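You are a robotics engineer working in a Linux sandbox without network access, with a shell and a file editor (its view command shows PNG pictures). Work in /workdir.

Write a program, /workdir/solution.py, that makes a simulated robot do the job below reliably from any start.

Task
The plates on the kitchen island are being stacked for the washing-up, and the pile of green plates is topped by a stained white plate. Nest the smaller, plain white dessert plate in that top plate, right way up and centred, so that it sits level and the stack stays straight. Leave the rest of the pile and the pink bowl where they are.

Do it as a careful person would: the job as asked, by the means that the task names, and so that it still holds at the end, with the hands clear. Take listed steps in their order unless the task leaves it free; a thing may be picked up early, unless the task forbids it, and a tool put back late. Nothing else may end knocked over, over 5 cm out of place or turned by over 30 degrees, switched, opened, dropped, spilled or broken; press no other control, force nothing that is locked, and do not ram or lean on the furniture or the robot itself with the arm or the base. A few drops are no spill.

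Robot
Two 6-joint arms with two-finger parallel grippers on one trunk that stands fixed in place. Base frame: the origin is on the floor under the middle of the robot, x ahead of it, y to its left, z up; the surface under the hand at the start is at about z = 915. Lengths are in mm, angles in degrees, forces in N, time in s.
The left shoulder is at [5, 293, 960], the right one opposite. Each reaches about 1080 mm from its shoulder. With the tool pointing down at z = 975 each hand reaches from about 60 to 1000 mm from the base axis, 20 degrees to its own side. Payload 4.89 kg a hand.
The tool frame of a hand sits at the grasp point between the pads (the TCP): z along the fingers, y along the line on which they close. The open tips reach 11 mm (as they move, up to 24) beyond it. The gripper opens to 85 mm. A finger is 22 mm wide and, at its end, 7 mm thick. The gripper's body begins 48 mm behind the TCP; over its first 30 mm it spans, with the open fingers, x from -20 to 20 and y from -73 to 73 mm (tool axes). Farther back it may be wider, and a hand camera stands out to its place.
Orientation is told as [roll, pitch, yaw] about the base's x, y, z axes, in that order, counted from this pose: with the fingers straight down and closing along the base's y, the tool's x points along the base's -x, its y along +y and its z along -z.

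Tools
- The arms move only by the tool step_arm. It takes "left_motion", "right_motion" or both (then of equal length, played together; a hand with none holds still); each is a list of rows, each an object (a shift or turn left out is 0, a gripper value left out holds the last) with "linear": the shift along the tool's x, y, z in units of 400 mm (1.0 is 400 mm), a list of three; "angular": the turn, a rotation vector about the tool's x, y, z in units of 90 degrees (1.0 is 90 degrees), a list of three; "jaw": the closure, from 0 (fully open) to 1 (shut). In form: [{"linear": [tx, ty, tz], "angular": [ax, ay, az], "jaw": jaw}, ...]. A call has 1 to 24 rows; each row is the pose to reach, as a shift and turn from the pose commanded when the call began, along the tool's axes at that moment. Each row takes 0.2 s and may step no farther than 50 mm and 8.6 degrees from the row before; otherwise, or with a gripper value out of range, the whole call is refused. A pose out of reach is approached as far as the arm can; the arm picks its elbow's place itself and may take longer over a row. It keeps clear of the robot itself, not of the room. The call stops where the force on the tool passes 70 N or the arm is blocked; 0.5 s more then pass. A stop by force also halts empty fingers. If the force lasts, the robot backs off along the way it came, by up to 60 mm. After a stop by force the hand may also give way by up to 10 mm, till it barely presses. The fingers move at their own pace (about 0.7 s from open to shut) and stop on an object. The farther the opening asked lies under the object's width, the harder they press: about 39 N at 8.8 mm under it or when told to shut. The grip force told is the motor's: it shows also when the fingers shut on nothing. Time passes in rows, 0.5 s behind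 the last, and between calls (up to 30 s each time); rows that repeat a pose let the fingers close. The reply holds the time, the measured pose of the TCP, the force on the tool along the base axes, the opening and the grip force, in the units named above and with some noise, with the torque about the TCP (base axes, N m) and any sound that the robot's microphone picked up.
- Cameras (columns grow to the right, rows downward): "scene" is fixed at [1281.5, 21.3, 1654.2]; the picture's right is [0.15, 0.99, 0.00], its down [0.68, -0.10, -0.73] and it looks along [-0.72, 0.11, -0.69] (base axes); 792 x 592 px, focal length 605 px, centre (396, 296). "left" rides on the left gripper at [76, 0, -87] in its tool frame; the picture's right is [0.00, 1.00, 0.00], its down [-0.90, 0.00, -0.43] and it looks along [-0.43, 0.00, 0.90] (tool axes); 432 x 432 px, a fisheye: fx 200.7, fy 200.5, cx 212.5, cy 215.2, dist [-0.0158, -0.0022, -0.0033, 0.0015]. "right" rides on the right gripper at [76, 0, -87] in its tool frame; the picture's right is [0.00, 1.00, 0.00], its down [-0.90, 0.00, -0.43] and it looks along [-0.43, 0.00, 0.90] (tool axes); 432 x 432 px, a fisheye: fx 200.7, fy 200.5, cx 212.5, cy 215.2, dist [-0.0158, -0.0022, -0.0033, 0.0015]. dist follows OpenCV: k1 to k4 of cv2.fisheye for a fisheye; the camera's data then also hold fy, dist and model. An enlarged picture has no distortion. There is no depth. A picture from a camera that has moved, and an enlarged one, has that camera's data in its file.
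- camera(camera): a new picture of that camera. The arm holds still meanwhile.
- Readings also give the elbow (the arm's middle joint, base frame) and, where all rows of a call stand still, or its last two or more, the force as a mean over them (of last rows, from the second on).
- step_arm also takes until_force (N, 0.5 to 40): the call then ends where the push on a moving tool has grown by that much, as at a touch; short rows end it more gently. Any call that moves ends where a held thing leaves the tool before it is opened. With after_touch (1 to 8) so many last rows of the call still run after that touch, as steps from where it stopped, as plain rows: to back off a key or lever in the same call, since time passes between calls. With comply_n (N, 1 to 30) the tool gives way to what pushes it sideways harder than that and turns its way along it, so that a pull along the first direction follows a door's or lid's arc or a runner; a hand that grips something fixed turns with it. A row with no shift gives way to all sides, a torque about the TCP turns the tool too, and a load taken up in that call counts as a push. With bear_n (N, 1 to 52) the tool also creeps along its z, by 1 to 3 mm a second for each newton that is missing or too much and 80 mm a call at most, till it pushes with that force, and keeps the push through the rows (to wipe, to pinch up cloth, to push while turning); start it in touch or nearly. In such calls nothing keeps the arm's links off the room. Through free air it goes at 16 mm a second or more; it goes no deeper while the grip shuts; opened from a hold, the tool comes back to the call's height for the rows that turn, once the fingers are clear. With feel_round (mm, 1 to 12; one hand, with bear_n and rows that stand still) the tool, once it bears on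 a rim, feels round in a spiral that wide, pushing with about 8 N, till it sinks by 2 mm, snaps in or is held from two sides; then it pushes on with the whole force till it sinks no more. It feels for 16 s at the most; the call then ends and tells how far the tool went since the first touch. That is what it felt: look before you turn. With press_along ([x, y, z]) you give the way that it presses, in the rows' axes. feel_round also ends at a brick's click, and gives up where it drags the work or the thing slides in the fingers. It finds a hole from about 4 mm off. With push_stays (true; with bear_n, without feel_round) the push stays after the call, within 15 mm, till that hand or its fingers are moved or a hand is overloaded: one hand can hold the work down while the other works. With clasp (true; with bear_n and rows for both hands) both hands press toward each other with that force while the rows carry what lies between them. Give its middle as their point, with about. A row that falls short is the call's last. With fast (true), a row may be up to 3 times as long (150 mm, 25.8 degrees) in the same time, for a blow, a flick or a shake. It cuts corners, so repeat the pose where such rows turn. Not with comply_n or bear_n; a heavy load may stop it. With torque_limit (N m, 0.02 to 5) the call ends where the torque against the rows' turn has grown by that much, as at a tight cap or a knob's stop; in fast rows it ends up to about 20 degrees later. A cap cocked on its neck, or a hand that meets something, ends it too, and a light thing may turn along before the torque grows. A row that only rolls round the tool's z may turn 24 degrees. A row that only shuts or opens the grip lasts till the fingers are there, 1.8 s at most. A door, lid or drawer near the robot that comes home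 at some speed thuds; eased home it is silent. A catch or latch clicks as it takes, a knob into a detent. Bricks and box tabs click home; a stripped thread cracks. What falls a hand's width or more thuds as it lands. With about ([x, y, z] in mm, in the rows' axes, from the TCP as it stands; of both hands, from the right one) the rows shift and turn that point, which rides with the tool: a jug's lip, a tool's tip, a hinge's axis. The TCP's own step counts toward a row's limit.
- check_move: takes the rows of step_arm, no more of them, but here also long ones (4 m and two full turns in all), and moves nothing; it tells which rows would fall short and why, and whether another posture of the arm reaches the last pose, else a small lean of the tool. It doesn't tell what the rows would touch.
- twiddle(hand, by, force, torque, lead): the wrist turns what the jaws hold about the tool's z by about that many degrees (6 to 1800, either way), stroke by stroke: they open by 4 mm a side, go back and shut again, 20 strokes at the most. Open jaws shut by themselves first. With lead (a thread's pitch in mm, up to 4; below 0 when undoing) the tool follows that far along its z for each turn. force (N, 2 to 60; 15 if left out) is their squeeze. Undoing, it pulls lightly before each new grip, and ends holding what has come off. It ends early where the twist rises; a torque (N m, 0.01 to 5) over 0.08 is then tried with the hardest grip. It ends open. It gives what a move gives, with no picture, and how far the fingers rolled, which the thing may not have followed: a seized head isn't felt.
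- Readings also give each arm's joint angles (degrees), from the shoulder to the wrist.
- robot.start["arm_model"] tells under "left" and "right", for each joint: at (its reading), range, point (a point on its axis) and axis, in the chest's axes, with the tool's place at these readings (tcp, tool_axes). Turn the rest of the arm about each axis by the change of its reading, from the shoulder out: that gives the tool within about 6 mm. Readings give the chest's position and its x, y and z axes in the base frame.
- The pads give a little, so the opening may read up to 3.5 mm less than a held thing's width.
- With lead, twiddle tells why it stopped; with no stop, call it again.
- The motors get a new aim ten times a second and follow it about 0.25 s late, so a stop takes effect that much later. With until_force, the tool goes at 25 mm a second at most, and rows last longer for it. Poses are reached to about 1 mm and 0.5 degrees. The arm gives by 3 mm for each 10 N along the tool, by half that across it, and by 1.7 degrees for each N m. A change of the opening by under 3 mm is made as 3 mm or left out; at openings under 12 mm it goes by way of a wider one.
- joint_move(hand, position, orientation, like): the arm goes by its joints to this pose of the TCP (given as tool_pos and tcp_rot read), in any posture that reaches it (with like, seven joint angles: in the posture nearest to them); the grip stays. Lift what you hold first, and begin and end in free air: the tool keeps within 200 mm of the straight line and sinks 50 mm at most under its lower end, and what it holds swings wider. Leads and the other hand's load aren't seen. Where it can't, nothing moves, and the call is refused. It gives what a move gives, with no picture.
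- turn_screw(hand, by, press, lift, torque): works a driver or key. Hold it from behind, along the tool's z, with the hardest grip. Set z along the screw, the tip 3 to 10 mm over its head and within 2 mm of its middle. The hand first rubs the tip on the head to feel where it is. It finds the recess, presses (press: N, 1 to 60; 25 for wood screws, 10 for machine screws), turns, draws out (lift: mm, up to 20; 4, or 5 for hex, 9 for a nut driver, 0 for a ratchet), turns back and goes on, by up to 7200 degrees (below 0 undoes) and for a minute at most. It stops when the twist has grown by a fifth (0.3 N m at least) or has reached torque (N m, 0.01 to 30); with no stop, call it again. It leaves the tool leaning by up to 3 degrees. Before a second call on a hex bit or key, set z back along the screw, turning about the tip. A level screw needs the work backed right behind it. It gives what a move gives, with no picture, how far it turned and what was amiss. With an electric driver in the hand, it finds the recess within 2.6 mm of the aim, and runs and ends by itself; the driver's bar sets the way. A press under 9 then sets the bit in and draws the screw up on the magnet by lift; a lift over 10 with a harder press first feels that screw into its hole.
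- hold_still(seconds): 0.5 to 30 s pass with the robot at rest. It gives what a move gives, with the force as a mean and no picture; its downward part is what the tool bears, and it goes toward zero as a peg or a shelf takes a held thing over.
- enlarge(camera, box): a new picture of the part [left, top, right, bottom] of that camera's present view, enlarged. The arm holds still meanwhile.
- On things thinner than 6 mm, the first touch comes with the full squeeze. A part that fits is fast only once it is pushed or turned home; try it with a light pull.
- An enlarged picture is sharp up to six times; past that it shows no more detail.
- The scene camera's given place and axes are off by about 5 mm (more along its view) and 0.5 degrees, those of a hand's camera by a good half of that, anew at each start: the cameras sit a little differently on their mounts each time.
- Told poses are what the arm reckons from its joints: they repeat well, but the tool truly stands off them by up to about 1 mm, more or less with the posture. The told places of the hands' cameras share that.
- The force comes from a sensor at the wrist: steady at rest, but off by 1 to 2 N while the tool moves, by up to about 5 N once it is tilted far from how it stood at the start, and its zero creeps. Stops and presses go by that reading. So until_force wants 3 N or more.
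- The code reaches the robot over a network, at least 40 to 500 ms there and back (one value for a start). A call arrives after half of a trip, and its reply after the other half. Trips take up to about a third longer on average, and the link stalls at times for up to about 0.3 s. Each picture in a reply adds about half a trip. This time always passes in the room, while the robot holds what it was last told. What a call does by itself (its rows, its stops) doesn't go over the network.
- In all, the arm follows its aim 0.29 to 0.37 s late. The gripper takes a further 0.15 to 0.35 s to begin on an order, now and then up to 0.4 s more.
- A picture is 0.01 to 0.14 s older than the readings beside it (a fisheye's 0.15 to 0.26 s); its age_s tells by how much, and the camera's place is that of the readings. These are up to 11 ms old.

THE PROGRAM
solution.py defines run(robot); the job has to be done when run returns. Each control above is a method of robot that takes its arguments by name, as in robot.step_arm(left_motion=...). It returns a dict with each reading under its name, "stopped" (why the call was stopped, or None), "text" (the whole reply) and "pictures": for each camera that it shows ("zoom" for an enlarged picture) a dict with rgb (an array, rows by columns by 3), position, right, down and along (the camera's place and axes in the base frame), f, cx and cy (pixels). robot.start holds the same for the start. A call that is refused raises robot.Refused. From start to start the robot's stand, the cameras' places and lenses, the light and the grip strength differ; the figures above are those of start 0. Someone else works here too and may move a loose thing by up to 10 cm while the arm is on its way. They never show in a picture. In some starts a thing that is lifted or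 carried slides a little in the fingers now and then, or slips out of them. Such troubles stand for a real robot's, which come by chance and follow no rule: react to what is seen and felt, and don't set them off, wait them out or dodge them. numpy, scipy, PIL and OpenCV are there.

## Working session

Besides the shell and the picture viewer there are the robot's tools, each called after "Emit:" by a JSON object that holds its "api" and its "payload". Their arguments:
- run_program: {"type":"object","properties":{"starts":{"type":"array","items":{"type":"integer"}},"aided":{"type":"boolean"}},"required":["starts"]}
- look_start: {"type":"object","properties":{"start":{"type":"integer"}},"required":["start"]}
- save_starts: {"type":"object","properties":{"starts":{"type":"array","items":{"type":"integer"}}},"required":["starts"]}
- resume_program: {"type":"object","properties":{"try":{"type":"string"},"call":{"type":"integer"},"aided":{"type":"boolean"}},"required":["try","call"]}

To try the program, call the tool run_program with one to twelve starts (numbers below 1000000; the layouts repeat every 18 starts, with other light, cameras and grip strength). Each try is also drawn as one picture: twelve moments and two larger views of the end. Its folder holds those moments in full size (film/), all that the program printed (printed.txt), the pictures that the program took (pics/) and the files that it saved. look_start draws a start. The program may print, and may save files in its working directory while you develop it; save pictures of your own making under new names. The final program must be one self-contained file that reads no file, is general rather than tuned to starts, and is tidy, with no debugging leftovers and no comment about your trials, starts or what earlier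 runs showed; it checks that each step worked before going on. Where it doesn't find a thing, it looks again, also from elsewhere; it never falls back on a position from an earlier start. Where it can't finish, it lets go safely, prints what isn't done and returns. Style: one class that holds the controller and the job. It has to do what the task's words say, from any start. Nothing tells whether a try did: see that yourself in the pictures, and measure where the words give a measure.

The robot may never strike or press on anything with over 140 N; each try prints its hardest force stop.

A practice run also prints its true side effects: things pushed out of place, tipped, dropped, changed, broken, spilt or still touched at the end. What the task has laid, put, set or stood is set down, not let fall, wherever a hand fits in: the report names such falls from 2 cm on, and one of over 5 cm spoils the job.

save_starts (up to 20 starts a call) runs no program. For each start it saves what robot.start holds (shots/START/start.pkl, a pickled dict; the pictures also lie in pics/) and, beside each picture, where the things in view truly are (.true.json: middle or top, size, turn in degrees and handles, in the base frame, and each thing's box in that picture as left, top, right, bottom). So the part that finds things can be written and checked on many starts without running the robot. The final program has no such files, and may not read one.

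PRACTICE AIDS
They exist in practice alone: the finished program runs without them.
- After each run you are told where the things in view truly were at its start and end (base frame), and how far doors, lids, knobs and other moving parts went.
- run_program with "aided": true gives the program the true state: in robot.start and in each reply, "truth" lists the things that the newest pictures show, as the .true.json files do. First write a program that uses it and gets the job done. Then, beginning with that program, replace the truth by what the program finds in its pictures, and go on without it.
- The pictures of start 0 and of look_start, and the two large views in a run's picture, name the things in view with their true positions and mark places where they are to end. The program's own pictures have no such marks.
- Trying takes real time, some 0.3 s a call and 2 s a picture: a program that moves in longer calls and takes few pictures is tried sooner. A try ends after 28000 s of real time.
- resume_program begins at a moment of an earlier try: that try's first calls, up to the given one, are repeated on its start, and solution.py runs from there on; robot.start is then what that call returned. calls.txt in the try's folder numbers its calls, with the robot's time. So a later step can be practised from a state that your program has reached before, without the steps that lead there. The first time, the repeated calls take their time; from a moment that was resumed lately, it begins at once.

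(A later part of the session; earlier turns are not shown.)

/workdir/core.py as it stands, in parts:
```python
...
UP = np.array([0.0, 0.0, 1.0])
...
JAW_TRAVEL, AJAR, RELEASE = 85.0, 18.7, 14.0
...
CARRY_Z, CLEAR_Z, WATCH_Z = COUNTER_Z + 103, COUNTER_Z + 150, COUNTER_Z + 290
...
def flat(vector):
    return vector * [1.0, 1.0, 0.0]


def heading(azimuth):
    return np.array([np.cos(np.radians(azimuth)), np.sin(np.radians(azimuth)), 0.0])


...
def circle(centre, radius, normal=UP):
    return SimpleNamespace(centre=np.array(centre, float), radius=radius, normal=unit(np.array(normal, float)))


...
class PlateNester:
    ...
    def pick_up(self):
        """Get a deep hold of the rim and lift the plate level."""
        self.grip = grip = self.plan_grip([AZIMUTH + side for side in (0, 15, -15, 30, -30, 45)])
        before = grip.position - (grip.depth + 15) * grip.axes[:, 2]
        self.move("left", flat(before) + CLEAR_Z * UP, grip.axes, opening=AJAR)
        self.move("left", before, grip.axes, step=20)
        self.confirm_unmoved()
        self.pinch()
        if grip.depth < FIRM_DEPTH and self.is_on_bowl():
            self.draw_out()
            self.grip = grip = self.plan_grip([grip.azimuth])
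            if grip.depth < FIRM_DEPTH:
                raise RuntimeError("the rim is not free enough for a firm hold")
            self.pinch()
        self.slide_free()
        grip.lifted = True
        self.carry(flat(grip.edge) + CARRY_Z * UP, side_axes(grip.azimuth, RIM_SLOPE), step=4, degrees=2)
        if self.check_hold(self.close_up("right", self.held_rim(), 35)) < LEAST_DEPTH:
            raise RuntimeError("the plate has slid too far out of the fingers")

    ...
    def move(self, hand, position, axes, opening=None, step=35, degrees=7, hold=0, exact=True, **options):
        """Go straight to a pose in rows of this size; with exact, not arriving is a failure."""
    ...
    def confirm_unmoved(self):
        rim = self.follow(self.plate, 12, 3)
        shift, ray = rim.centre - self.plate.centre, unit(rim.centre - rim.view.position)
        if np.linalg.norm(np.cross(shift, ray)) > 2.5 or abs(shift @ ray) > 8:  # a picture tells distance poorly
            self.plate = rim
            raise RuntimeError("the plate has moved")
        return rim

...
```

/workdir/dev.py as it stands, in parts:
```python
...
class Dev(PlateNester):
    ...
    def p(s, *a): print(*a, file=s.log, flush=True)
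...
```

Emit:
{"api": "run_program", "payload": {"starts": [100,101,102,103,104,105,106,107,108,109,110,111]}}

```text
start 100: the program ran to its end; ended at 59 s after 45 calls; force stops 0; side effects: none; picture: runs/020_start100/film.png
truly, at the start (base frame, mm): snack plate middle [933.0, 127.0, 976.0], turned -135.0 degrees; lunch plate top [721.0, -113.0, 940.0], turned -135.0 degrees; lunch plate middle [721.0, -113.0, 945.0], turned -135.0 degrees; side plate middle [721.0, -113.0, 940.0], turned -135.0 degrees; side plate middle [721.0, -113.0, 935.0], turned -135.0 degrees; side plate middle [721.0, -113.0, 930.0], turned -135.0 degrees; side plate middle [721.0, -113.0, 925.0], turned -135.0 degrees
truly, at the end (base frame, mm): snack plate middle [721.0, -112.0, 950.0], turned -135.0 degrees; lunch plate top [721.0, -113.0, 940.0], turned -135.0 degrees; lunch plate middle [721.0, -113.0, 945.0], turned -135.0 degrees; side plate middle [721.0, -113.0, 940.0], turned -135.0 degrees; side plate middle [721.0, -113.0, 935.0], turned -135.0 degrees; side plate middle [721.0, -113.0, 930.0], turned -135.0 degrees; side plate middle [721.0, -113.0, 925.0], turned -135.0 degrees; pen middle [877.0, -212.0, 919.0], turned -60.0 degrees; cereal bowl middle [933.0, 127.0, 946.0], turned -135.0 degrees
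Done: the plate is nested 0.8 mm off centre, tilted 0.7 degrees.

start 101: the program ran to its end; ended at 65 s after 45 calls; force stops 0; side effects: none; picture: runs/020_start101/film.png
truly, at the start (base frame, mm): snack plate middle [933.0, 198.0, 976.0], turned -135.0 degrees; lunch plate top [721.0, -42.0, 940.0], turned -135.0 degrees; lunch plate middle [721.0, -42.0, 945.0], turned -135.0 degrees; side plate middle [721.0, -42.0, 940.0], turned -135.0 degrees; side plate middle [721.0, -42.0, 935.0], turned -135.0 degrees; side plate middle [721.0, -42.0, 930.0], turned -135.0 degrees; side plate middle [721.0, -42.0, 925.0], turned -135.0 degrees
truly, at the end (base frame, mm): snack plate middle [723.0, -44.0, 950.0], turned -135.0 degrees; lunch plate top [721.0, -42.0, 940.0], turned -135.0 degrees; lunch plate middle [721.0, -42.0, 945.0], turned -135.0 degrees; side plate middle [721.0, -42.0, 940.0], turned -135.0 degrees; side plate middle [721.0, -42.0, 935.0], turned -135.0 degrees; side plate middle [721.0, -42.0, 930.0], turned -135.0 degrees; side plate middle [721.0, -42.0, 925.0], turned -135.0 degrees; pen middle [877.0, -141.0, 919.0], turned -60.0 degrees; cereal bowl middle [933.0, 198.0, 946.0], turned -135.0 degrees
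Done: the plate is nested 2.6 mm off centre, tilted 0.6 degrees.

start 102: the program ran to its end; ended at 59 s after 45 calls; force stops 0; side effects: none; picture: runs/020_start102/film.png
truly, at the start (base frame, mm): snack plate middle [898.0, 163.0, 976.0], turned -135.0 degrees; lunch plate top [686.0, -78.0, 940.0], turned -135.0 degrees; lunch plate middle [686.0, -78.0, 945.0], turned -135.0 degrees; side plate middle [686.0, -78.0, 940.0], turned -135.0 degrees; side plate middle [686.0, -78.0, 935.0], turned -135.0 degrees; side plate middle [686.0, -78.0, 930.0], turned -135.0 degrees; side plate middle [686.0, -78.0, 925.0], turned -135.0 degrees; pen middle [841.0, -177.0, 919.0], turned -60.0 degrees
truly, at the end (base frame, mm): snack plate middle [687.0, -78.0, 950.0], turned -135.0 degrees; lunch plate top [686.0, -77.0, 940.0], turned -135.0 degrees; lunch plate middle [686.0, -77.0, 945.0], turned -135.0 degrees; side plate middle [686.0, -78.0, 940.0], turned -135.0 degrees; side plate middle [686.0, -78.0, 935.0], turned -135.0 degrees; side plate middle [686.0, -78.0, 930.0], turned -135.0 degrees; side plate middle [686.0, -78.0, 925.0], turned -135.0 degrees; pen middle [841.0, -177.0, 919.0], turned -60.0 degrees; cereal bowl middle [898.0, 163.0, 946.0], turned -135.0 degrees
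Done: the plate is nested 0.7 mm off centre, tilted 0.7 degrees.

start 103: the program ran to its end; ended at 75 s after 45 calls; force stops 0; side effects: none; picture: runs/020_start103/film.png
truly, at the start (base frame, mm): snack plate middle [933.0, 127.0, 976.0], turned -135.0 degrees; lunch plate top [721.0, -113.0, 940.0], turned -135.0 degrees; lunch plate middle [721.0, -113.0, 945.0], turned -135.0 degrees; side plate middle [721.0, -113.0, 940.0], turned -135.0 degrees; side plate middle [721.0, -113.0, 935.0], turned -135.0 degrees; side plate middle [721.0, -113.0, 930.0], turned -135.0 degrees; side plate middle [721.0, -113.0, 925.0], turned -135.0 degrees; pen middle [877.0, -212.0, 919.0], turned -60.0 degrees
truly, at the end (base frame, mm): snack plate middle [720.0, -112.0, 950.0], turned -135.0 degrees; lunch plate top [721.0, -113.0, 940.0], turned -135.0 degrees; lunch plate middle [721.0, -113.0, 945.0], turned -135.0 degrees; side plate middle [721.0, -113.0, 940.0], turned -135.0 degrees; side plate middle [721.0, -113.0, 935.0], turned -135.0 degrees; side plate middle [721.0, -113.0, 930.0], turned -135.0 degrees; side plate middle [721.0, -113.0, 925.0], turned -135.0 degrees; pen middle [877.0, -212.0, 919.0], turned -60.0 degrees; cereal bowl middle [933.0, 127.0, 946.0], turned -135.0 degrees
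Done: the plate is nested 1.0 mm off centre, tilted 0.2 degrees.

start 104: the program ran to its end; ended at 65 s after 45 calls; force stops 0; side effects: none; picture: runs/020_start104/film.png
truly, at the start (base frame, mm): snack plate middle [933.0, 198.0, 976.0], turned -135.0 degrees; lunch plate top [721.0, -42.0, 940.0], turned -135.0 degrees; lunch plate middle [721.0, -42.0, 945.0], turned -135.0 degrees; side plate middle [721.0, -42.0, 940.0], turned -135.0 degrees; side plate middle [721.0, -42.0, 935.0], turned -135.0 degrees; side plate middle [721.0, -42.0, 930.0], turned -135.0 degrees; side plate middle [721.0, -42.0, 925.0], turned -135.0 degrees
truly, at the end (base frame, mm): snack plate middle [719.0, -40.0, 950.0], turned -136.0 degrees; lunch plate top [721.0, -42.0, 940.0], turned -135.0 degrees; lunch plate middle [721.0, -42.0, 945.0], turned -135.0 degrees; side plate middle [721.0, -42.0, 940.0], turned -135.0 degrees; side plate middle [721.0, -42.0, 935.0], turned -135.0 degrees; side plate middle [721.0, -42.0, 930.0], turned -135.0 degrees; side plate middle [721.0, -42.0, 925.0], turned -135.0 degrees; pen middle [877.0, -141.0, 919.0], turned -60.0 degrees; cereal bowl middle [933.0, 198.0, 946.0], turned -135.0 degrees
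Done: the plate is nested 2.9 mm off centre, tilted 0.3 degrees.

start 105: the program ran to its end; ended at 62 s after 45 calls; force stops 0; side effects: none; picture: runs/020_start105/film.png
truly, at the start (base frame, mm): snack plate middle [933.0, 127.0, 976.0], turned -135.0 degrees; lunch plate top [721.0, -113.0, 940.0], turned -135.0 degrees; lunch plate middle [721.0, -113.0, 945.0], turned -135.0 degrees; side plate middle [721.0, -113.0, 940.0], turned -135.0 degrees; side plate middle [721.0, -113.0, 935.0], turned -135.0 degrees; side plate middle [721.0, -113.0, 930.0], turned -135.0 degrees; side plate middle [721.0, -113.0, 925.0], turned -135.0 degrees; pen middle [877.0, -212.0, 919.0], turned -60.0 degrees
truly, at the end (base frame, mm): snack plate middle [722.0, -113.0, 950.0], turned -135.0 degrees; lunch plate top [721.0, -113.0, 940.0], turned -135.0 degrees; lunch plate middle [721.0, -113.0, 945.0], turned -135.0 degrees; side plate middle [721.0, -113.0, 940.0], turned -135.0 degrees; side plate middle [721.0, -113.0, 935.0], turned -135.0 degrees; side plate middle [721.0, -113.0, 930.0], turned -135.0 degrees; side plate middle [721.0, -113.0, 925.0], turned -135.0 degrees; pen middle [877.0, -212.0, 919.0], turned -60.0 degrees; cereal bowl middle [933.0, 127.0, 946.0], turned -135.0 degrees
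Done: the plate is nested 0.8 mm off centre, tilted 0.3 degrees.

start 106: the program ran to its end; ended at 62 s after 45 calls; force stops 0; side effects: none; picture: runs/020_start106/film.png
truly, at the start (base frame, mm): snack plate middle [933.0, 198.0, 976.0], turned -135.0 degrees; lunch plate top [721.0, -42.0, 940.0], turned -135.0 degrees
truly, at the end (base frame, mm): snack plate middle [721.0, -43.0, 950.0], turned -135.0 degrees; lunch plate top [721.0, -42.0, 940.0], turned -135.0 degrees; lunch plate middle [721.0, -42.0, 945.0], turned -135.0 degrees; side plate middle [721.0, -42.0, 940.0], turned -135.0 degrees; side plate middle [721.0, -42.0, 935.0], turned -135.0 degrees; side plate middle [721.0, -42.0, 930.0], turned -135.0 degrees; side plate middle [721.0, -42.0, 925.0], turned -135.0 degrees; pen middle [877.0, -141.0, 919.0], turned -60.0 degrees; cereal bowl middle [933.0, 198.0, 946.0], turned -135.0 degrees
Done: the plate is nested 0.3 mm off centre, tilted 0.4 degrees.

start 107: the program ran to its end; ended at 77 s after 45 calls; force stops 0; side effects: none; picture: runs/020_start107/film.png
truly, at the start (base frame, mm): snack plate middle [933.0, 198.0, 976.0], turned -135.0 degrees; lunch plate top [721.0, -42.0, 940.0], turned -135.0 degrees; lunch plate middle [721.0, -42.0, 945.0], turned -135.0 degrees; side plate middle [721.0, -42.0, 940.0], turned -135.0 degrees
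truly, at the end (base frame, mm): snack plate middle [719.0, -40.0, 950.0], turned -135.0 degrees; lunch plate top [721.0, -42.0, 940.0], turned -135.0 degrees; lunch plate middle [721.0, -42.0, 945.0], turned -135.0 degrees; side plate middle [721.0, -42.0, 940.0], turned -135.0 degrees; side plate middle [721.0, -42.0, 935.0], turned -135.0 degrees; side plate middle [721.0, -42.0, 930.0], turned -135.0 degrees; side plate middle [721.0, -42.0, 925.0], turned -135.0 degrees; pen middle [877.0, -141.0, 919.0], turned -60.0 degrees; cereal bowl middle [933.0, 198.0, 946.0], turned -135.0 degrees
Done: the plate is nested 2.9 mm off centre, tilted 0.3 degrees.

start 108: the program ran to its end; ended at 87 s after 53 calls; force stops 0; side effects: none; picture: runs/020_start108/film.png
truly, at the start (base frame, mm): snack plate middle [969.0, 163.0, 976.0], turned -135.0 degrees; lunch plate top [757.0, -78.0, 940.0], turned -135.0 degrees; lunch plate middle [757.0, -78.0, 945.0], turned -135.0 degrees; side plate middle [757.0, -78.0, 940.0], turned -135.0 degrees; side plate middle [757.0, -78.0, 935.0], turned -135.0 degrees; side plate middle [757.0, -78.0, 930.0], turned -135.0 degrees; side plate middle [757.0, -78.0, 925.0], turned -135.0 degrees
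truly, at the end (base frame, mm): snack plate middle [756.0, -77.0, 950.0], turned -135.0 degrees; lunch plate top [757.0, -78.0, 940.0], turned -135.0 degrees; lunch plate middle [757.0, -78.0, 945.0], turned -135.0 degrees; side plate middle [757.0, -78.0, 940.0], turned -135.0 degrees; side plate middle [757.0, -78.0, 935.0], turned -135.0 degrees; side plate middle [757.0, -78.0, 930.0], turned -135.0 degrees; side plate middle [757.0, -78.0, 925.0], turned -135.0 degrees; pen middle [912.0, -177.0, 919.0], turned -60.0 degrees; cereal bowl middle [969.0, 163.0, 946.0], turned -135.0 degrees
Done: the plate is nested 1.2 mm off centre, tilted 0.3 degrees.

start 109: the program ran to its end; ended at 73 s after 45 calls; force stops 0; side effects: none; picture: runs/020_start109/film.png
truly, at the start (base frame, mm): snack plate middle [898.0, 163.0, 976.0], turned -135.0 degrees; lunch plate top [686.0, -78.0, 940.0], turned -135.0 degrees; lunch plate middle [686.0, -78.0, 945.0], turned -135.0 degrees; side plate middle [686.0, -78.0, 940.0], turned -135.0 degrees; side plate middle [686.0, -78.0, 935.0], turned -135.0 degrees; side plate middle [686.0, -78.0, 930.0], turned -135.0 degrees; side plate middle [686.0, -78.0, 925.0], turned -135.0 degrees
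truly, at the end (base frame, mm): snack plate middle [685.0, -77.0, 950.0], turned -136.0 degrees; lunch plate top [686.0, -78.0, 940.0], turned -135.0 degrees; lunch plate middle [686.0, -78.0, 945.0], turned -135.0 degrees; side plate middle [686.0, -78.0, 940.0], turned -135.0 degrees; side plate middle [686.0, -78.0, 935.0], turned -135.0 degrees; side plate middle [686.0, -78.0, 930.0], turned -135.0 degrees; side plate middle [686.0, -78.0, 925.0], turned -135.0 degrees; pen middle [841.0, -177.0, 919.0], turned -60.0 degrees; cereal bowl middle [898.0, 163.0, 946.0], turned -135.0 degrees
Done: the plate is nested 1.0 mm off centre, tilted 0.3 degrees.

start 110: the program ran to its end; ended at 70 s after 45 calls; force stops 0; side effects: none; picture: runs/020_start110/film.png
truly, at the start (base frame, mm): snack plate middle [933.0, 127.0, 976.0], turned -135.0 degrees; lunch plate top [721.0, -113.0, 940.0], turned -135.0 degrees; lunch plate middle [721.0, -113.0, 945.0], turned -135.0 degrees; side plate middle [721.0, -113.0, 940.0], turned -135.0 degrees; side plate middle [721.0, -113.0, 935.0], turned -135.0 degrees; side plate middle [721.0, -113.0, 930.0], turned -135.0 degrees; side plate middle [721.0, -113.0, 925.0], turned -135.0 degrees; pen middle [877.0, -212.0, 919.0], turned -60.0 degrees
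truly, at the end (base frame, mm): snack plate middle [722.0, -113.0, 950.0], turned -135.0 degrees; lunch plate top [721.0, -113.0, 940.0], turned -135.0 degrees; lunch plate middle [721.0, -113.0, 945.0], turned -135.0 degrees; side plate middle [721.0, -113.0, 940.0], turned -135.0 degrees; side plate middle [721.0, -113.0, 935.0], turned -135.0 degrees; side plate middle [721.0, -113.0, 930.0], turned -135.0 degrees; side plate middle [721.0, -113.0, 925.0], turned -135.0 degrees; pen middle [877.0, -212.0, 919.0], turned -60.0 degrees; cereal bowl middle [933.0, 127.0, 946.0], turned -135.0 degrees
Done: the plate is nested 0.9 mm off centre, tilted 0.3 degrees.

start 111: the program ran to its end; ended at 59 s after 45 calls; force stops 0; side effects: none; picture: runs/020_start111/film.png
truly, at the start (base frame, mm): snack plate middle [933.0, 198.0, 976.0], turned -135.0 degrees; lunch plate top [721.0, -42.0, 940.0], turned -135.0 degrees; lunch plate middle [721.0, -42.0, 945.0], turned -135.0 degrees; side plate middle [721.0, -42.0, 940.0], turned -135.0 degrees; side plate middle [721.0, -42.0, 935.0], turned -135.0 degrees
truly, at the end (base frame, mm): snack plate middle [719.0, -40.0, 950.0], turned -136.0 degrees; lunch plate top [721.0, -42.0, 940.0], turned -135.0 degrees; lunch plate middle [721.0, -42.0, 945.0], turned -135.0 degrees; side plate middle [721.0, -42.0, 940.0], turned -135.0 degrees; side plate middle [721.0, -42.0, 935.0], turned -135.0 degrees; side plate middle [721.0, -42.0, 930.0], turned -135.0 degrees; side plate middle [721.0, -42.0, 925.0], turned -135.0 degrees; pen middle [877.0, -141.0, 919.0], turned -60.0 degrees; cereal bowl middle [933.0, 198.0, 946.0], turned -135.0 degrees
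Done: the plate is nested 3.2 mm off centre, tilted 0.5 degrees.
```

View /workdir/runs/020_start111/film.png

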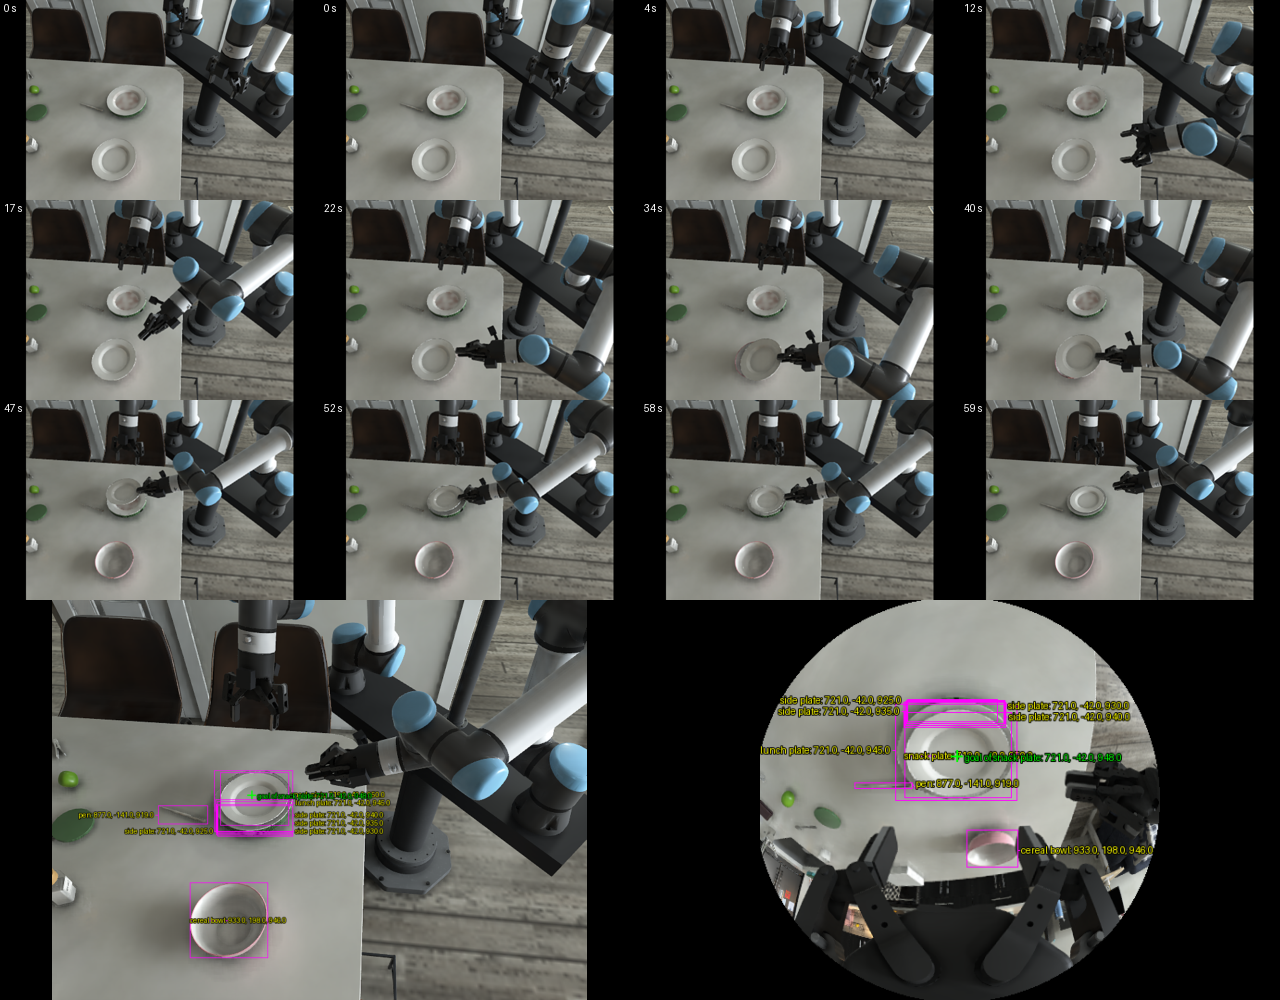

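```bash
cd /workdir && cat > summ.py <<'E'
import sys,glob,re
for d in sorted(glob.glob(f'runs/{sys.argv[1]}_*')):
    L=open(d+'/log.txt').read()
    print(d[9:],'depth',re.findall(r'HOLD depth ([-\d.]+)',L),'minsup',min(float(a)/max(float(b),.01) for a,b in re.findall(r'FIT.*sup([\d.]+)/([\d.]+)',L)).__round__(2),'none',L.count(' none'),'setb',re.findall(r'SETBACK ([^\[]*)',L), 'maxF',max(sum(float(x)**2 for x in f.split(','))**.5 for f in re.findall(r' F\[([^\]]*)\]',L)).__round__(1))
E
python3 summ.py 020
```

```text
start100 depth ['20.9', '17.1', '11.5', '11.1'] minsup 0.83 none 0 setb [] maxF 3.2
start101 depth ['21.1', '21.5', '21.5', '21.4'] minsup 0.81 none 0 setb [] maxF 4.3
start102 depth ['21.2', '21.4', '21.8', '21.5'] minsup 0.78 none 0 setb [] maxF 3.9
start103 depth ['19.9', '19.9', '19.9', '19.9'] minsup 0.81 none 0 setb [] maxF 4.6
start104 depth ['20.6', '11.8', '12.0', '11.7'] minsup 0.8 none 0 setb [] maxF 5.0
start105 depth ['20.2', '21.1', '21.0', '20.9'] minsup 0.79 none 0 setb [] maxF 3.6
start106 depth ['20.4', '20.3', '20.4', '20.1'] minsup 0.8 none 0 setb [] maxF 4.9
start107 depth ['20.6', '20.7', '20.8', '20.5'] minsup 0.76 none 0 setb [] maxF 5.1
start108 depth ['20.9', '21.1', '21.2', '21.2'] minsup 0.81 none 0 setb [] maxF 5.6
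start109 depth ['21.4', '17.3', '17.1', '16.7'] minsup 0.81 none 0 setb [] maxF 2.5
start110 depth ['19.9', '14.9', '14.4', '14.2'] minsup 0.81 none 0 setb [] maxF 3.7
start111 depth ['20.7', '19.5', '19.1', '18.7'] minsup 0.77 none 0 setb [] maxF 6.6
```

```bash
cd /workdir && python3 - <<'E'
s=open('core.py').read()
def rep(a,b):
    global s
    assert s.count(a)==1,(a,s.count(a)); s=s.replace(a,b)
rep('''        self.move("left", flat(before) + CLEAR_Z * UP, grip.axes, opening=AJAR)
        self.move("left", before, grip.axes, step=20)
        self.confirm_unmoved()
''','''        self.move("left", flat(before) + CLEAR_Z * UP, grip.axes, opening=AJAR)
        self.confirm_unmoved()
        self.move("left", before, grip.axes, step=10, until_force=10)
        self.confirm_unmoved()
''')
open('core.py','w').write(s)
E
cat > inj4.py <<'E'


import os
class Inj(Dev):
    done = False
    def k(s): return int(os.getcwd().split('start')[-1]) % 6
    def off(s, rim, d): return circle(rim.centre + d, rim.radius, rim.normal)
    def calibrate(s):
        if s.k() == 0 and not s.done:
            s.done = True; s.plate = s.off(s.plate, 70 * heading(20)); s.p('INJ')
        super().calibrate()
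    def pick_up(s):
        if s.k() in (1, 2) and not s.done:
            d = 80 * heading(150) if s.k() == 1 else 9 * heading(-45)
            s.done = True; s.plate = s.off(s.plate, d); s.bowl = s.off(s.bowl, d); s.p('INJ')
        super().pick_up()
    def land(s):
        if s.k() in (3, 4, 5) and not s.done:
            s.done = True; s.pile = s.off(s.pile, {3: 90 * heading(200), 4: 8 * heading(45), 5: 35 * heading(-45)}[s.k()]); s.p('INJ')
        return super().land()
def run(robot):
    Inj(robot).run()
E
cat core.py dev.py inj4.py > solution.py
```

```text
(no output)
```

Emit:
{"api": "run_program", "payload": {"starts": [0,1,2,3,4,5], "aided": true}}

```text
start 0: the program ran to its end; ended at 82 s after 54 calls; force stops 0; side effects: none; picture: runs/021_start0/film.png
truly, at the start (base frame, mm): snack plate middle [969.0, 163.0, 976.0], turned -135.0 degrees; lunch plate top [757.0, -78.0, 940.0], turned -135.0 degrees; lunch plate middle [757.0, -78.0, 945.0], turned -135.0 degrees; side plate middle [757.0, -78.0, 940.0], turned -135.0 degrees; side plate middle [757.0, -78.0, 935.0], turned -135.0 degrees; side plate middle [757.0, -78.0, 930.0], turned -135.0 degrees; side plate middle [757.0, -78.0, 925.0], turned -135.0 degrees
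truly, at the end (base frame, mm): snack plate middle [757.0, -77.0, 950.0], turned -135.0 degrees; lunch plate top [757.0, -78.0, 940.0], turned -135.0 degrees; lunch plate middle [757.0, -78.0, 945.0], turned -135.0 degrees; side plate middle [757.0, -78.0, 940.0], turned -135.0 degrees; side plate middle [757.0, -78.0, 935.0], turned -135.0 degrees; side plate middle [757.0, -78.0, 930.0], turned -135.0 degrees; side plate middle [757.0, -78.0, 925.0], turned -135.0 degrees; pen middle [912.0, -177.0, 919.0], turned -60.0 degrees; cereal bowl middle [969.0, 163.0, 946.0], turned -135.0 degrees
Setback: the left camera does not see the plate.
Done: the plate is nested 0.8 mm off centre, tilted 0.2 degrees.

start 1: the program ran to its end; ended at 94 s after 65 calls; force stops 0; side effects: none; picture: runs/021_start1/film.png
truly, at the start (base frame, mm): snack plate middle [898.0, 163.0, 976.0], turned -135.0 degrees; lunch plate top [686.0, -78.0, 940.0], turned -135.0 degrees; lunch plate middle [686.0, -78.0, 945.0], turned -135.0 degrees; side plate middle [686.0, -78.0, 940.0], turned -135.0 degrees; side plate middle [686.0, -78.0, 935.0], turned -135.0 degrees; side plate middle [686.0, -78.0, 930.0], turned -135.0 degrees; side plate middle [686.0, -78.0, 925.0], turned -135.0 degrees; pen middle [841.0, -177.0, 919.0], turned -60.0 degrees
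truly, at the end (base frame, mm): snack plate middle [688.0, -79.0, 950.0], turned -136.0 degrees; lunch plate top [686.0, -78.0, 940.0], turned -135.0 degrees; lunch plate middle [686.0, -78.0, 945.0], turned -135.0 degrees; side plate middle [686.0, -78.0, 940.0], turned -135.0 degrees; side plate middle [686.0, -78.0, 935.0], turned -135.0 degrees; side plate middle [686.0, -78.0, 930.0], turned -135.0 degrees; side plate middle [686.0, -78.0, 925.0], turned -135.0 degrees; pen middle [841.0, -177.0, 919.0], turned -60.0 degrees; cereal bowl middle [898.0, 163.0, 946.0], turned -135.0 degrees
Setback: the plate is not where it was expected.
Done: the plate is nested 2.2 mm off centre, tilted 0.2 degrees.

start 2: the program ran to its end; ended at 91 s after 61 calls; force stops 0; side effects: none; picture: runs/021_start2/film.png
truly, at the start (base frame, mm): snack plate middle [933.0, 127.0, 976.0], turned -135.0 degrees; lunch plate top [721.0, -113.0, 940.0], turned -135.0 degrees; lunch plate middle [721.0, -113.0, 945.0], turned -135.0 degrees; side plate middle [721.0, -113.0, 940.0], turned -135.0 degrees; side plate middle [721.0, -113.0, 935.0], turned -135.0 degrees; side plate middle [721.0, -113.0, 930.0], turned -135.0 degrees; side plate middle [721.0, -113.0, 925.0], turned -135.0 degrees
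truly, at the end (base frame, mm): snack plate middle [720.0, -113.0, 950.0], turned -137.0 degrees; lunch plate top [721.0, -113.0, 940.0], turned -135.0 degrees; lunch plate middle [721.0, -113.0, 945.0], turned -135.0 degrees; side plate middle [721.0, -113.0, 940.0], turned -135.0 degrees; side plate middle [721.0, -113.0, 935.0], turned -135.0 degrees; side plate middle [721.0, -113.0, 930.0], turned -135.0 degrees; side plate middle [721.0, -113.0, 925.0], turned -135.0 degrees; pen middle [877.0, -212.0, 919.0], turned -60.0 degrees; cereal bowl middle [933.0, 127.0, 946.0], turned -135.0 degrees
Setback: the plate has moved.
Done: the plate is nested 1.2 mm off centre, tilted 0.2 degrees.

start 3: the program ran to its end; ended at 77 s after 55 calls; force stops 0; side effects: none; picture: runs/021_start3/film.png
truly, at the start (base frame, mm): snack plate middle [933.0, 198.0, 976.0], turned -135.0 degrees; lunch plate top [721.0, -42.0, 940.0], turned -135.0 degrees; lunch plate middle [721.0, -42.0, 945.0], turned -135.0 degrees; side plate middle [721.0, -42.0, 940.0], turned -135.0 degrees; side plate middle [721.0, -42.0, 935.0], turned -135.0 degrees; side plate middle [721.0, -42.0, 930.0], turned -135.0 degrees; side plate middle [721.0, -42.0, 925.0], turned -135.0 degrees
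truly, at the end (base frame, mm): snack plate middle [719.0, -40.0, 950.0], turned -135.0 degrees; lunch plate top [721.0, -42.0, 940.0], turned -135.0 degrees; lunch plate middle [721.0, -42.0, 945.0], turned -135.0 degrees; side plate middle [721.0, -42.0, 940.0], turned -135.0 degrees; side plate middle [721.0, -42.0, 935.0], turned -135.0 degrees; side plate middle [721.0, -42.0, 930.0], turned -135.0 degrees; side plate middle [721.0, -42.0, 925.0], turned -135.0 degrees; pen middle [877.0, -141.0, 919.0], turned -60.0 degrees; cereal bowl middle [933.0, 198.0, 946.0], turned -135.0 degrees
Done: the plate is nested 2.6 mm off centre, tilted 0.3 degrees.

start 4: the program ran to its end; ended at 93 s after 51 calls; force stops 0; side effects: none; picture: runs/021_start4/film.png
truly, at the start (base frame, mm): snack plate middle [969.0, 163.0, 976.0], turned -135.0 degrees; lunch plate top [757.0, -78.0, 940.0], turned -135.0 degrees
truly, at the end (base frame, mm): snack plate middle [757.0, -77.0, 950.0], turned -136.0 degrees; lunch plate top [757.0, -78.0, 940.0], turned -135.0 degrees; lunch plate middle [757.0, -78.0, 945.0], turned -135.0 degrees; side plate middle [757.0, -78.0, 940.0], turned -135.0 degrees; side plate middle [757.0, -78.0, 935.0], turned -135.0 degrees; side plate middle [757.0, -78.0, 930.0], turned -135.0 degrees; side plate middle [757.0, -78.0, 925.0], turned -135.0 degrees; pen middle [912.0, -177.0, 919.0], turned -60.0 degrees; cereal bowl middle [969.0, 163.0, 946.0], turned -135.0 degrees
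Done: the plate is nested 0.9 mm off centre, tilted 0.3 degrees.

start 5: the program ran to its end; ended at 81 s after 55 calls; force stops 0; side effects: none; picture: runs/021_start5/film.png
truly, at the start (base frame, mm): snack plate middle [898.0, 163.0, 976.0], turned -135.0 degrees; lunch plate top [686.0, -78.0, 940.0], turned -135.0 degrees; lunch plate middle [686.0, -78.0, 945.0], turned -135.0 degrees; side plate middle [686.0, -78.0, 940.0], turned -135.0 degrees; side plate middle [686.0, -78.0, 935.0], turned -135.0 degrees; side plate middle [686.0, -78.0, 930.0], turned -135.0 degrees; side plate middle [686.0, -78.0, 925.0], turned -135.0 degrees
truly, at the end (base frame, mm): snack plate middle [685.0, -76.0, 950.0], turned -135.0 degrees; lunch plate top [686.0, -78.0, 940.0], turned -135.0 degrees; lunch plate middle [686.0, -78.0, 945.0], turned -135.0 degrees; side plate middle [686.0, -78.0, 940.0], turned -135.0 degrees; side plate middle [686.0, -78.0, 935.0], turned -135.0 degrees; side plate middle [686.0, -78.0, 930.0], turned -135.0 degrees; side plate middle [686.0, -78.0, 925.0], turned -135.0 degrees; pen middle [841.0, -177.0, 919.0], turned -60.0 degrees; cereal bowl middle [898.0, 163.0, 946.0], turned -135.0 degrees
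Done: the plate is nested 2.2 mm off centre, tilted 0.1 degrees.
```

```bash
cd /workdir && python3 summ.py 021
```

```text
start0 depth ['20.4', '19.6', '17.3', '17.3'] minsup 0.76 none 2 setb ['the left camera does not see the plate '] maxF 5.7
start1 depth ['16.4', '12.1', '12.5', '12.2'] minsup 0.76 none 2 setb ['the plate is not where it was expected '] maxF 3.0
start2 depth ['16.8', '14.3', '14.6', '14.5'] minsup 0.78 none 0 setb ['the plate has moved '] maxF 4.6
start3 depth ['21.3', '22.6', '22.7', '22.7', '22.4'] minsup 0.79 none 2 setb [] maxF 5.7
start4 depth ['21.1', '21.8', '10.6', '10.4', '10.3'] minsup 0.74 none 0 setb [] maxF 2.3
start5 depth ['20.6', '20.5', '20.7', '20.8', '20.5'] minsup 0.8 none 2 setb [] maxF 5.9
```

```bash
cd /workdir && sed -n 1,345p core.py | sed -n '14,48p;96,345p'; python3 -m pyflakes core.py 2>&1 | head
```

```text
from scipy.spatial.transform import Rotation

UP = np.array([0.0, 0.0, 1.0])
COUNTER_Z = 915.0
COUNTER_MIDDLE = (800.0, 50.0)      # of the part within reach

# The crockery.
PLATE = SimpleNamespace(name="dessert plate", radius=84.6, heights=(10, 100), lean=3.0, stained=False)
PILE = SimpleNamespace(name="pile", radius=97.6, heights=(15, 75), lean=0.1, stained=True)
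FOOT_RADIUS = 50.0
RIM_SLOPE, RIM_THICKNESS, PLATE_DEPTH = 15.0, 4.8, 17.0
STANDING_HEIGHT = 18.5              # of the rim of a plate that stands on the counter
SEAT_HEIGHT = 5.0                   # of a nested plate's rim over the pile's rim
BOWL_RADIUS = 75.0
STAIN_REDNESS, PINK_REDNESS = 0.055, 0.07
RIM_SAMPLES = 144

# The robot.
TOOL_DOWN = np.diag([-1.0, 1.0, -1.0])
FINGERTIP = 23.5                    # beyond the TCP, with the jaws nearly shut
HAND_PROFILE = ((0, 8, 9, 36, 42, 50, 88, 200), (8.7, 8.7, 15.5, 15.5, 23, 35, 62, 62))
CAMERA_BOX = list(product((50, 100), (25,), (-115, -75)))  # its lower corners in a side grip
JAW_TRAVEL, AJAR, RELEASE = 85.0, 18.7, 14.0
SIDE_POSTURE = [0, 35, 0, 80, 10, -80, -95]
RIGHT_ARM_ROOT = np.array([60.0, -420.0, 0.0])

# The moves.
AZIMUTH = -45.0                     # the way the left hand points
FULL_DEPTH, FIRM_DEPTH, LEAST_DEPTH = 22.0, 15.0, 10.0  # of the fingers on the rim
CARRY_Z, CLEAR_Z, WATCH_Z = COUNTER_Z + 103, COUNTER_Z + 150, COUNTER_Z + 290
LANDING_TILT = 6.5                  # leaves room for the lower finger
LANDING_LEAD = 5.0                  # the leaving finger draws the plate back by about this much
CENTRED, LEVEL = 3.5, 2.0
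ATTEMPTS = 8
LOOKOUTS = ((850, 100), (700, -50), (950, -150), (950, 300))  # spread over the counter within reach
def apart(rim, other):
    return np.linalg.norm(flat(rim.centre - other.centre))


def near_edge(rim, azimuth):
    """The point of the dessert plate's edge that a hand pointing along azimuth meets."""
    return rim.centre - PLATE.radius * side_axes(azimuth, 0, rim.normal)[:, 2]


class PlateNester:
    """Controls the arms and cameras and does the job. A step that fails raises RuntimeError."""

    def __init__(self, robot):
        self.robot = robot
        self.reading = robot.start
        self.random = np.random.default_rng(0)
        self.mounts = {camera: np.zeros(6) for camera in ("scene", "left", "right")}
        self.lenses = {hand: self.lens(hand) for hand in ("left", "right")}
        self.plate = self.pile = self.bowl = None
        self.sideways = False  # whether the left arm is in its posture for side grips
        self.grip = None   # how the left hand last reached for the plate
        self.held = None   # the held plate's rim, in the left tool's frame

    # ---------------------------------------------------------------- the job

    def run(self):
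        for _ in range(ATTEMPTS):
            try:
                self.plate = self.locate(PLATE, self.plate)
                self.locate_pile()
                if apart(self.plate, self.pile) > 0.7 * PILE.radius:
                    self.calibrate()
                    self.pick_up()
                    self.set_in_pile()
                self.centre_in_pile()
                return
            except (RuntimeError, self.robot.Refused) as trouble:
                print(f"Setback: {trouble}.")
                self.let_go()
        print("Not done: the dessert plate is not known to sit centred and level in the top plate.")

    def calibrate(self):
        """Find the plate from several sides, and with it how the hands' cameras sit on their mounts."""
        self.watch(self.plate.centre)
        sightings = []
        for azimuth, pitch, roll, distance, height in CALIBRATION_VIEWS:
            axes = side_axes(azimuth, pitch) @ turn(UP, roll)
            position = flat(self.plate.centre - distance * heading(azimuth)) + (COUNTER_Z + height) * UP
            position -= 35 * flat(axes[:, 0]) * (roll == 0)
            if not self.sideways:
                self.swing("left", position, axes, SIDE_POSTURE)
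                self.sideways = True
            self.move("left", position, axes, opening=AJAR, hold=2, exact=False)
            rim = self.best_fit(self.close_up("left", self.plate, 22), [self.plate], 18, 1.5)
            if rim is None:
                raise RuntimeError("the left camera does not see the plate")
            sightings.append(rim)
        watched = self.confirm_unmoved()
        self.mounts["left"], self.plate = self.reconcile(sightings, watched.normal)
        self.mounts["right"][:3] += (self.plate.centre - watched.centre) @ watched.view.axes
        height = self.plate.centre[2] - COUNTER_Z
        if tilt(self.plate) < 3 and height > 55 and apart(self.plate, self.pile) > 140:
            self.bowl = circle(self.plate.centre - 5.5 * UP, BOWL_RADIUS)
        elif tilt(self.plate) < 2 and height < STANDING_HEIGHT + 4:
            self.plate = circle(flat(self.plate.centre) + (COUNTER_Z + STANDING_HEIGHT) * UP, PLATE.radius)

    def pick_up(self):
        """Get a deep hold of the rim and lift the plate level."""
        self.grip = grip = self.plan_grip([AZIMUTH + side for side in (0, 15, -15, 30, -30, 45)])
        before = grip.position - (grip.depth + 15) * grip.axes[:, 2]
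        self.move("left", flat(before) + CLEAR_Z * UP, grip.axes, opening=AJAR)
        self.confirm_unmoved()
        self.move("left", before, grip.axes, step=10, until_force=10)
        self.confirm_unmoved()
        self.pinch()
        if grip.depth < FIRM_DEPTH and self.is_on_bowl():
            self.draw_out()
            self.grip = grip = self.plan_grip([grip.azimuth])
            if grip.depth < FIRM_DEPTH:
                raise RuntimeError("the rim is not free enough for a firm hold")
            self.pinch()
        self.slide_free()
        grip.lifted = True
        self.carry(flat(grip.edge) + CARRY_Z * UP, side_axes(grip.azimuth, RIM_SLOPE), step=4, degrees=2)
        if self.check_hold(self.close_up("right", self.held_rim(), 35)) < LEAST_DEPTH:
            raise RuntimeError("the plate has slid too far out of the fingers")

    def plan_grip(self, azimuths):
        """The deepest, flattest hold that keeps the hand off the counter, the bowl and the pile."""
        best = None
        depths = (FULL_DEPTH, 19, 16, 13.5, 10, 8)
        for azimuth, pitch, depth, rise in product(azimuths, range(15, 41, 5), depths, (3.0, 5.5, 7.5)):
            cost = -depth + 0.15 * abs(azimuth - AZIMUTH) + 0.15 * pitch + 0.05 * rise ** 2
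            if (best and cost >= best.cost) or (depth < FIRM_DEPTH and pitch > RIM_SLOPE and self.is_on_bowl()):
                continue
            axes = side_axes(azimuth, pitch, self.plate.normal)
            edge = near_edge(self.plate, azimuth)
            position = edge + axes @ [0, -rise, depth - FINGERTIP]
            if -0.8 < axes[2, 2] < -0.1 and self.hand_is_clear(position, axes):
                best = SimpleNamespace(azimuth=azimuth, depth=depth, edge=edge, position=position,
                                       axes=axes, cost=cost, lifted=False)
        if best is None:
            raise RuntimeError("there is no room for a finger under the plate's rim")
        return best

    def is_on_bowl(self):
        return self.bowl is not None and apart(self.plate, self.bowl) < 30

    def hand_is_clear(self, position, axes):
        behind = np.r_[0:50:2, 50:200:10]
        shut = np.interp(behind, *HAND_PROFILE)
        underside = np.r_[np.c_[shut + (AJAR - RIM_THICKNESS) / 2, FINGERTIP - behind],
                          [[AJAR / 2, FINGERTIP], [RIM_THICKNESS / 2, FINGERTIP]]]
        points = position + np.vstack([*(np.insert(underside, 0, x, 1) for x in (-11, 0, 11)), *CAMERA_BOX]) @ axes.T
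        floor = np.full(len(points), COUNTER_Z)
        for rim, slope in ((self.pile, 0.2), (self.bowl, 0.0)):
            if rim:
                inward = rim.radius + 0.5 - np.linalg.norm(flat(points - rim.centre), axis=1)
                floor = np.maximum(floor, np.where(inward > 0, rim.centre[2] - slope * inward, 0))
        return (points[:, 2] - floor).min() > 1.5

    def pinch(self):
        """Slide the fingers over the rim and shut them."""
        self.move("left", self.grip.position, self.grip.axes, step=5, until_force=12)
        self.confirm_unmoved()
        self.set_jaws("left", 0)
        self.note_hold(self.plate)
        self.require_hold()

    def draw_out(self):
        """Pull the plate part way over the bowl's brim and rest it there, to free more of its rim."""
        azimuth, depth = self.grip.azimuth, self.grip.depth
        for out, up, pitch in ((5, 28.5, 22), (26, 32.5, 27), (26, 31, 27)):
            axes = side_axes(azimuth, pitch)
            edge = self.bowl.centre - (PLATE.radius + out) * heading(azimuth) + up * UP
            self.move("left", edge + (depth - FINGERTIP) * axes[:, 2], axes, step=4)
            self.require_hold()
        self.set_jaws("left", AJAR)
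        self.held = None
        normal = -side_axes(azimuth, pitch - RIM_SLOPE)[:, 1]
        expected = circle(edge + PLATE.radius * side_axes(azimuth, 0, normal)[:, 2], PLATE.radius, normal)
        self.plate = self.follow(expected, 12, 6)

    def slide_free(self):
        """Slide the held plate aside if lifting it would catch the brim of the bowl or the pile."""
        grip = self.grip
        beside = [rim for rim in (self.bowl, self.pile) if rim and apart(self.plate, rim) > rim.radius + 30]

        def frees(shift):
            points = outline(self.plate) + shift
            caught = any(((np.linalg.norm(flat(points - rim.centre), axis=1) < rim.radius + 7)
                          & (points[:, 2] < rim.centre[2] - 3)).any() for rim in beside)
            return not caught and self.hand_is_clear(grip.position + shift, grip.axes)

        shifts = (distance * heading(azimuth) for distance, azimuth in product(range(0, 101, 10), range(0, 360, 30)))
        shift = next(filter(frees, shifts), np.zeros(3))
        if shift.any():
            grip.edge = grip.edge + shift
            self.carry(grip.edge + 3 * UP, grip.axes, step=4, touch=10)

    def set_in_pile(self):
        """Carry the plate to the pile, land it there and slide the finger out."""
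        lifted, lifted_axes = near_edge(self.held_rim(), self.grip.azimuth), self.pose("left")[1]
        for _ in range(3):
            self.locate_pile()
            if self.land():
                self.release()
                self.plate = circle(self.pile.centre + SEAT_HEIGHT * UP, PLATE.radius)
                return
            edge, axes = self.landing()
            self.carry(flat(edge) + CARRY_Z * UP, axes, step=8)
            self.carry(lifted, lifted_axes, step=20)
        raise RuntimeError("the pile does not stay where it was seen")

    def land(self):
        """Lower the plate into the pile by sight; give up, with False, if the pile has moved."""
        for height in (50, 12, 0, 0, 0):
            edge, axes = self.landing()
            if height > 12:
                self.carry(edge + height * UP, axes, step=20)
            else:
                self.carry(edge + height * UP, axes, step=5, degrees=2, touch=10)
            between = circle((self.plate.centre + self.pile.centre) / 2, PILE.radius)
            view = self.close_up("right", between, 12 + np.linalg.norm(self.plate.centre - between.centre))
            self.check_hold(view)
            pile = self.pile_under_plate(view)
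            if pile is None or np.linalg.norm(pile.centre - self.pile.centre) > 3:
                return False
            miss = (near_edge(self.plate, AZIMUTH) - self.landing()[0]) * [1, 1, 0.6]
            if np.linalg.norm(miss) < 2:
                return True
        if np.linalg.norm(miss) > 7:
            raise RuntimeError("the plate did not come down into the top plate")
        return True

    def landing(self):
        """Where the held edge and the tool are when the plate's far side has just landed in the pile."""
        lean = np.radians(LANDING_TILT)
        edge = self.pile.centre + (LANDING_LEAD - PLATE.radius * np.cos(lean)) * heading(AZIMUTH)
        edge += (SEAT_HEIGHT + (PLATE.radius + FOOT_RADIUS) * np.sin(lean)) * UP
        grip_pitch = np.degrees(np.arctan2(-self.held.normal[2], -self.held.normal[1]))
        return edge, side_axes(AZIMUTH, np.clip(grip_pitch + LANDING_TILT, 12, 25))

    def pile_under_plate(self, view):
        """The pile, from the part of its rim that the plate leaves in sight."""
        return self.best_fit(view, [self.pile], np.array([5, 5, 0.2]), PILE.lean, self.plate)

    def centre_in_pile(self):
        """Check the nest, and slide the plate to the middle with a fingertip while it is off."""
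        for tries_left in range(4, -1, -1):
            self.watch(self.pile.centre)
            view = self.close_up("right", self.pile, 20 + np.linalg.norm(self.plate.centre - self.pile.centre))
            self.plate = plate = self.best_fit(view, [self.plate], 10, 5)
            pile = plate and self.pile_under_plate(view)
            if not pile:
                raise RuntimeError("the plate is not seen in the pile")
            offset = plate.centre - pile.centre - SEAT_HEIGHT * UP
            distance = np.linalg.norm(flat(offset))
            if distance < CENTRED and tilt(plate) < LEVEL and abs(offset[2]) < 4:
                print(f"Done: the plate is nested {distance:.1f} mm off centre, tilted {tilt(plate):.1f} degrees.")
                return
            if tries_left:
                self.drag(-flat(offset))
        raise RuntimeError(f"the plate stays {distance:.1f} mm off centre, tilted {tilt(plate):.1f} degrees")

    def drag(self, shift):
        """Slide the plate with the right hand's fingertips, set on the side of its well that is to lead."""
        y = unit(flat(self.pose("right")[1][:, 1]))
        axes = np.column_stack([np.cross(UP, y), y, -UP])
        normal = self.plate.normal
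        leading = unit(shift - normal * (shift @ normal))
        touch = self.plate.centre + (FOOT_RADIUS - 8) * leading - (PLATE_DEPTH - 5) * normal + FINGERTIP * UP
        self.move("right", flat(touch) + CLEAR_Z * UP, axes, opening=0)
        self.move("right", touch + 12 * UP, axes)
        self.move("right", touch - 8 * UP, axes, step=2, exact=False, until_force=3)
        self.move("right", self.pose("right")[0] + shift, axes, step=2.5, hold=2, exact=False, bear_n=5)
        self.move("right", flat(self.pose("right")[0]) + CLEAR_Z * UP, axes, exact=False)
        self.set_jaws("right", JAW_TRAVEL)
        self.plate = circle(self.plate.centre + shift, PLATE.radius, normal)

    def let_go(self):
        """Lay a plate that is still held back where it came from, and take the hand away."""
        try:
            if self.is_holding() and self.grip.lifted:
                axes = side_axes(self.grip.azimuth, RIM_SLOPE)
                edge = near_edge(self.held_rim(), self.grip.azimuth)
                self.carry(flat(edge) + max(CARRY_Z, edge[2]) * UP, axes, step=8)
                self.carry(flat(self.grip.edge) + CARRY_Z * UP, axes, step=20)
                self.carry(self.grip.edge + 2 * UP, self.grip.axes, step=4, degrees=2, touch=10)
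        except (RuntimeError, self.robot.Refused) as trouble:
python3.13: No module named pyflakes
```

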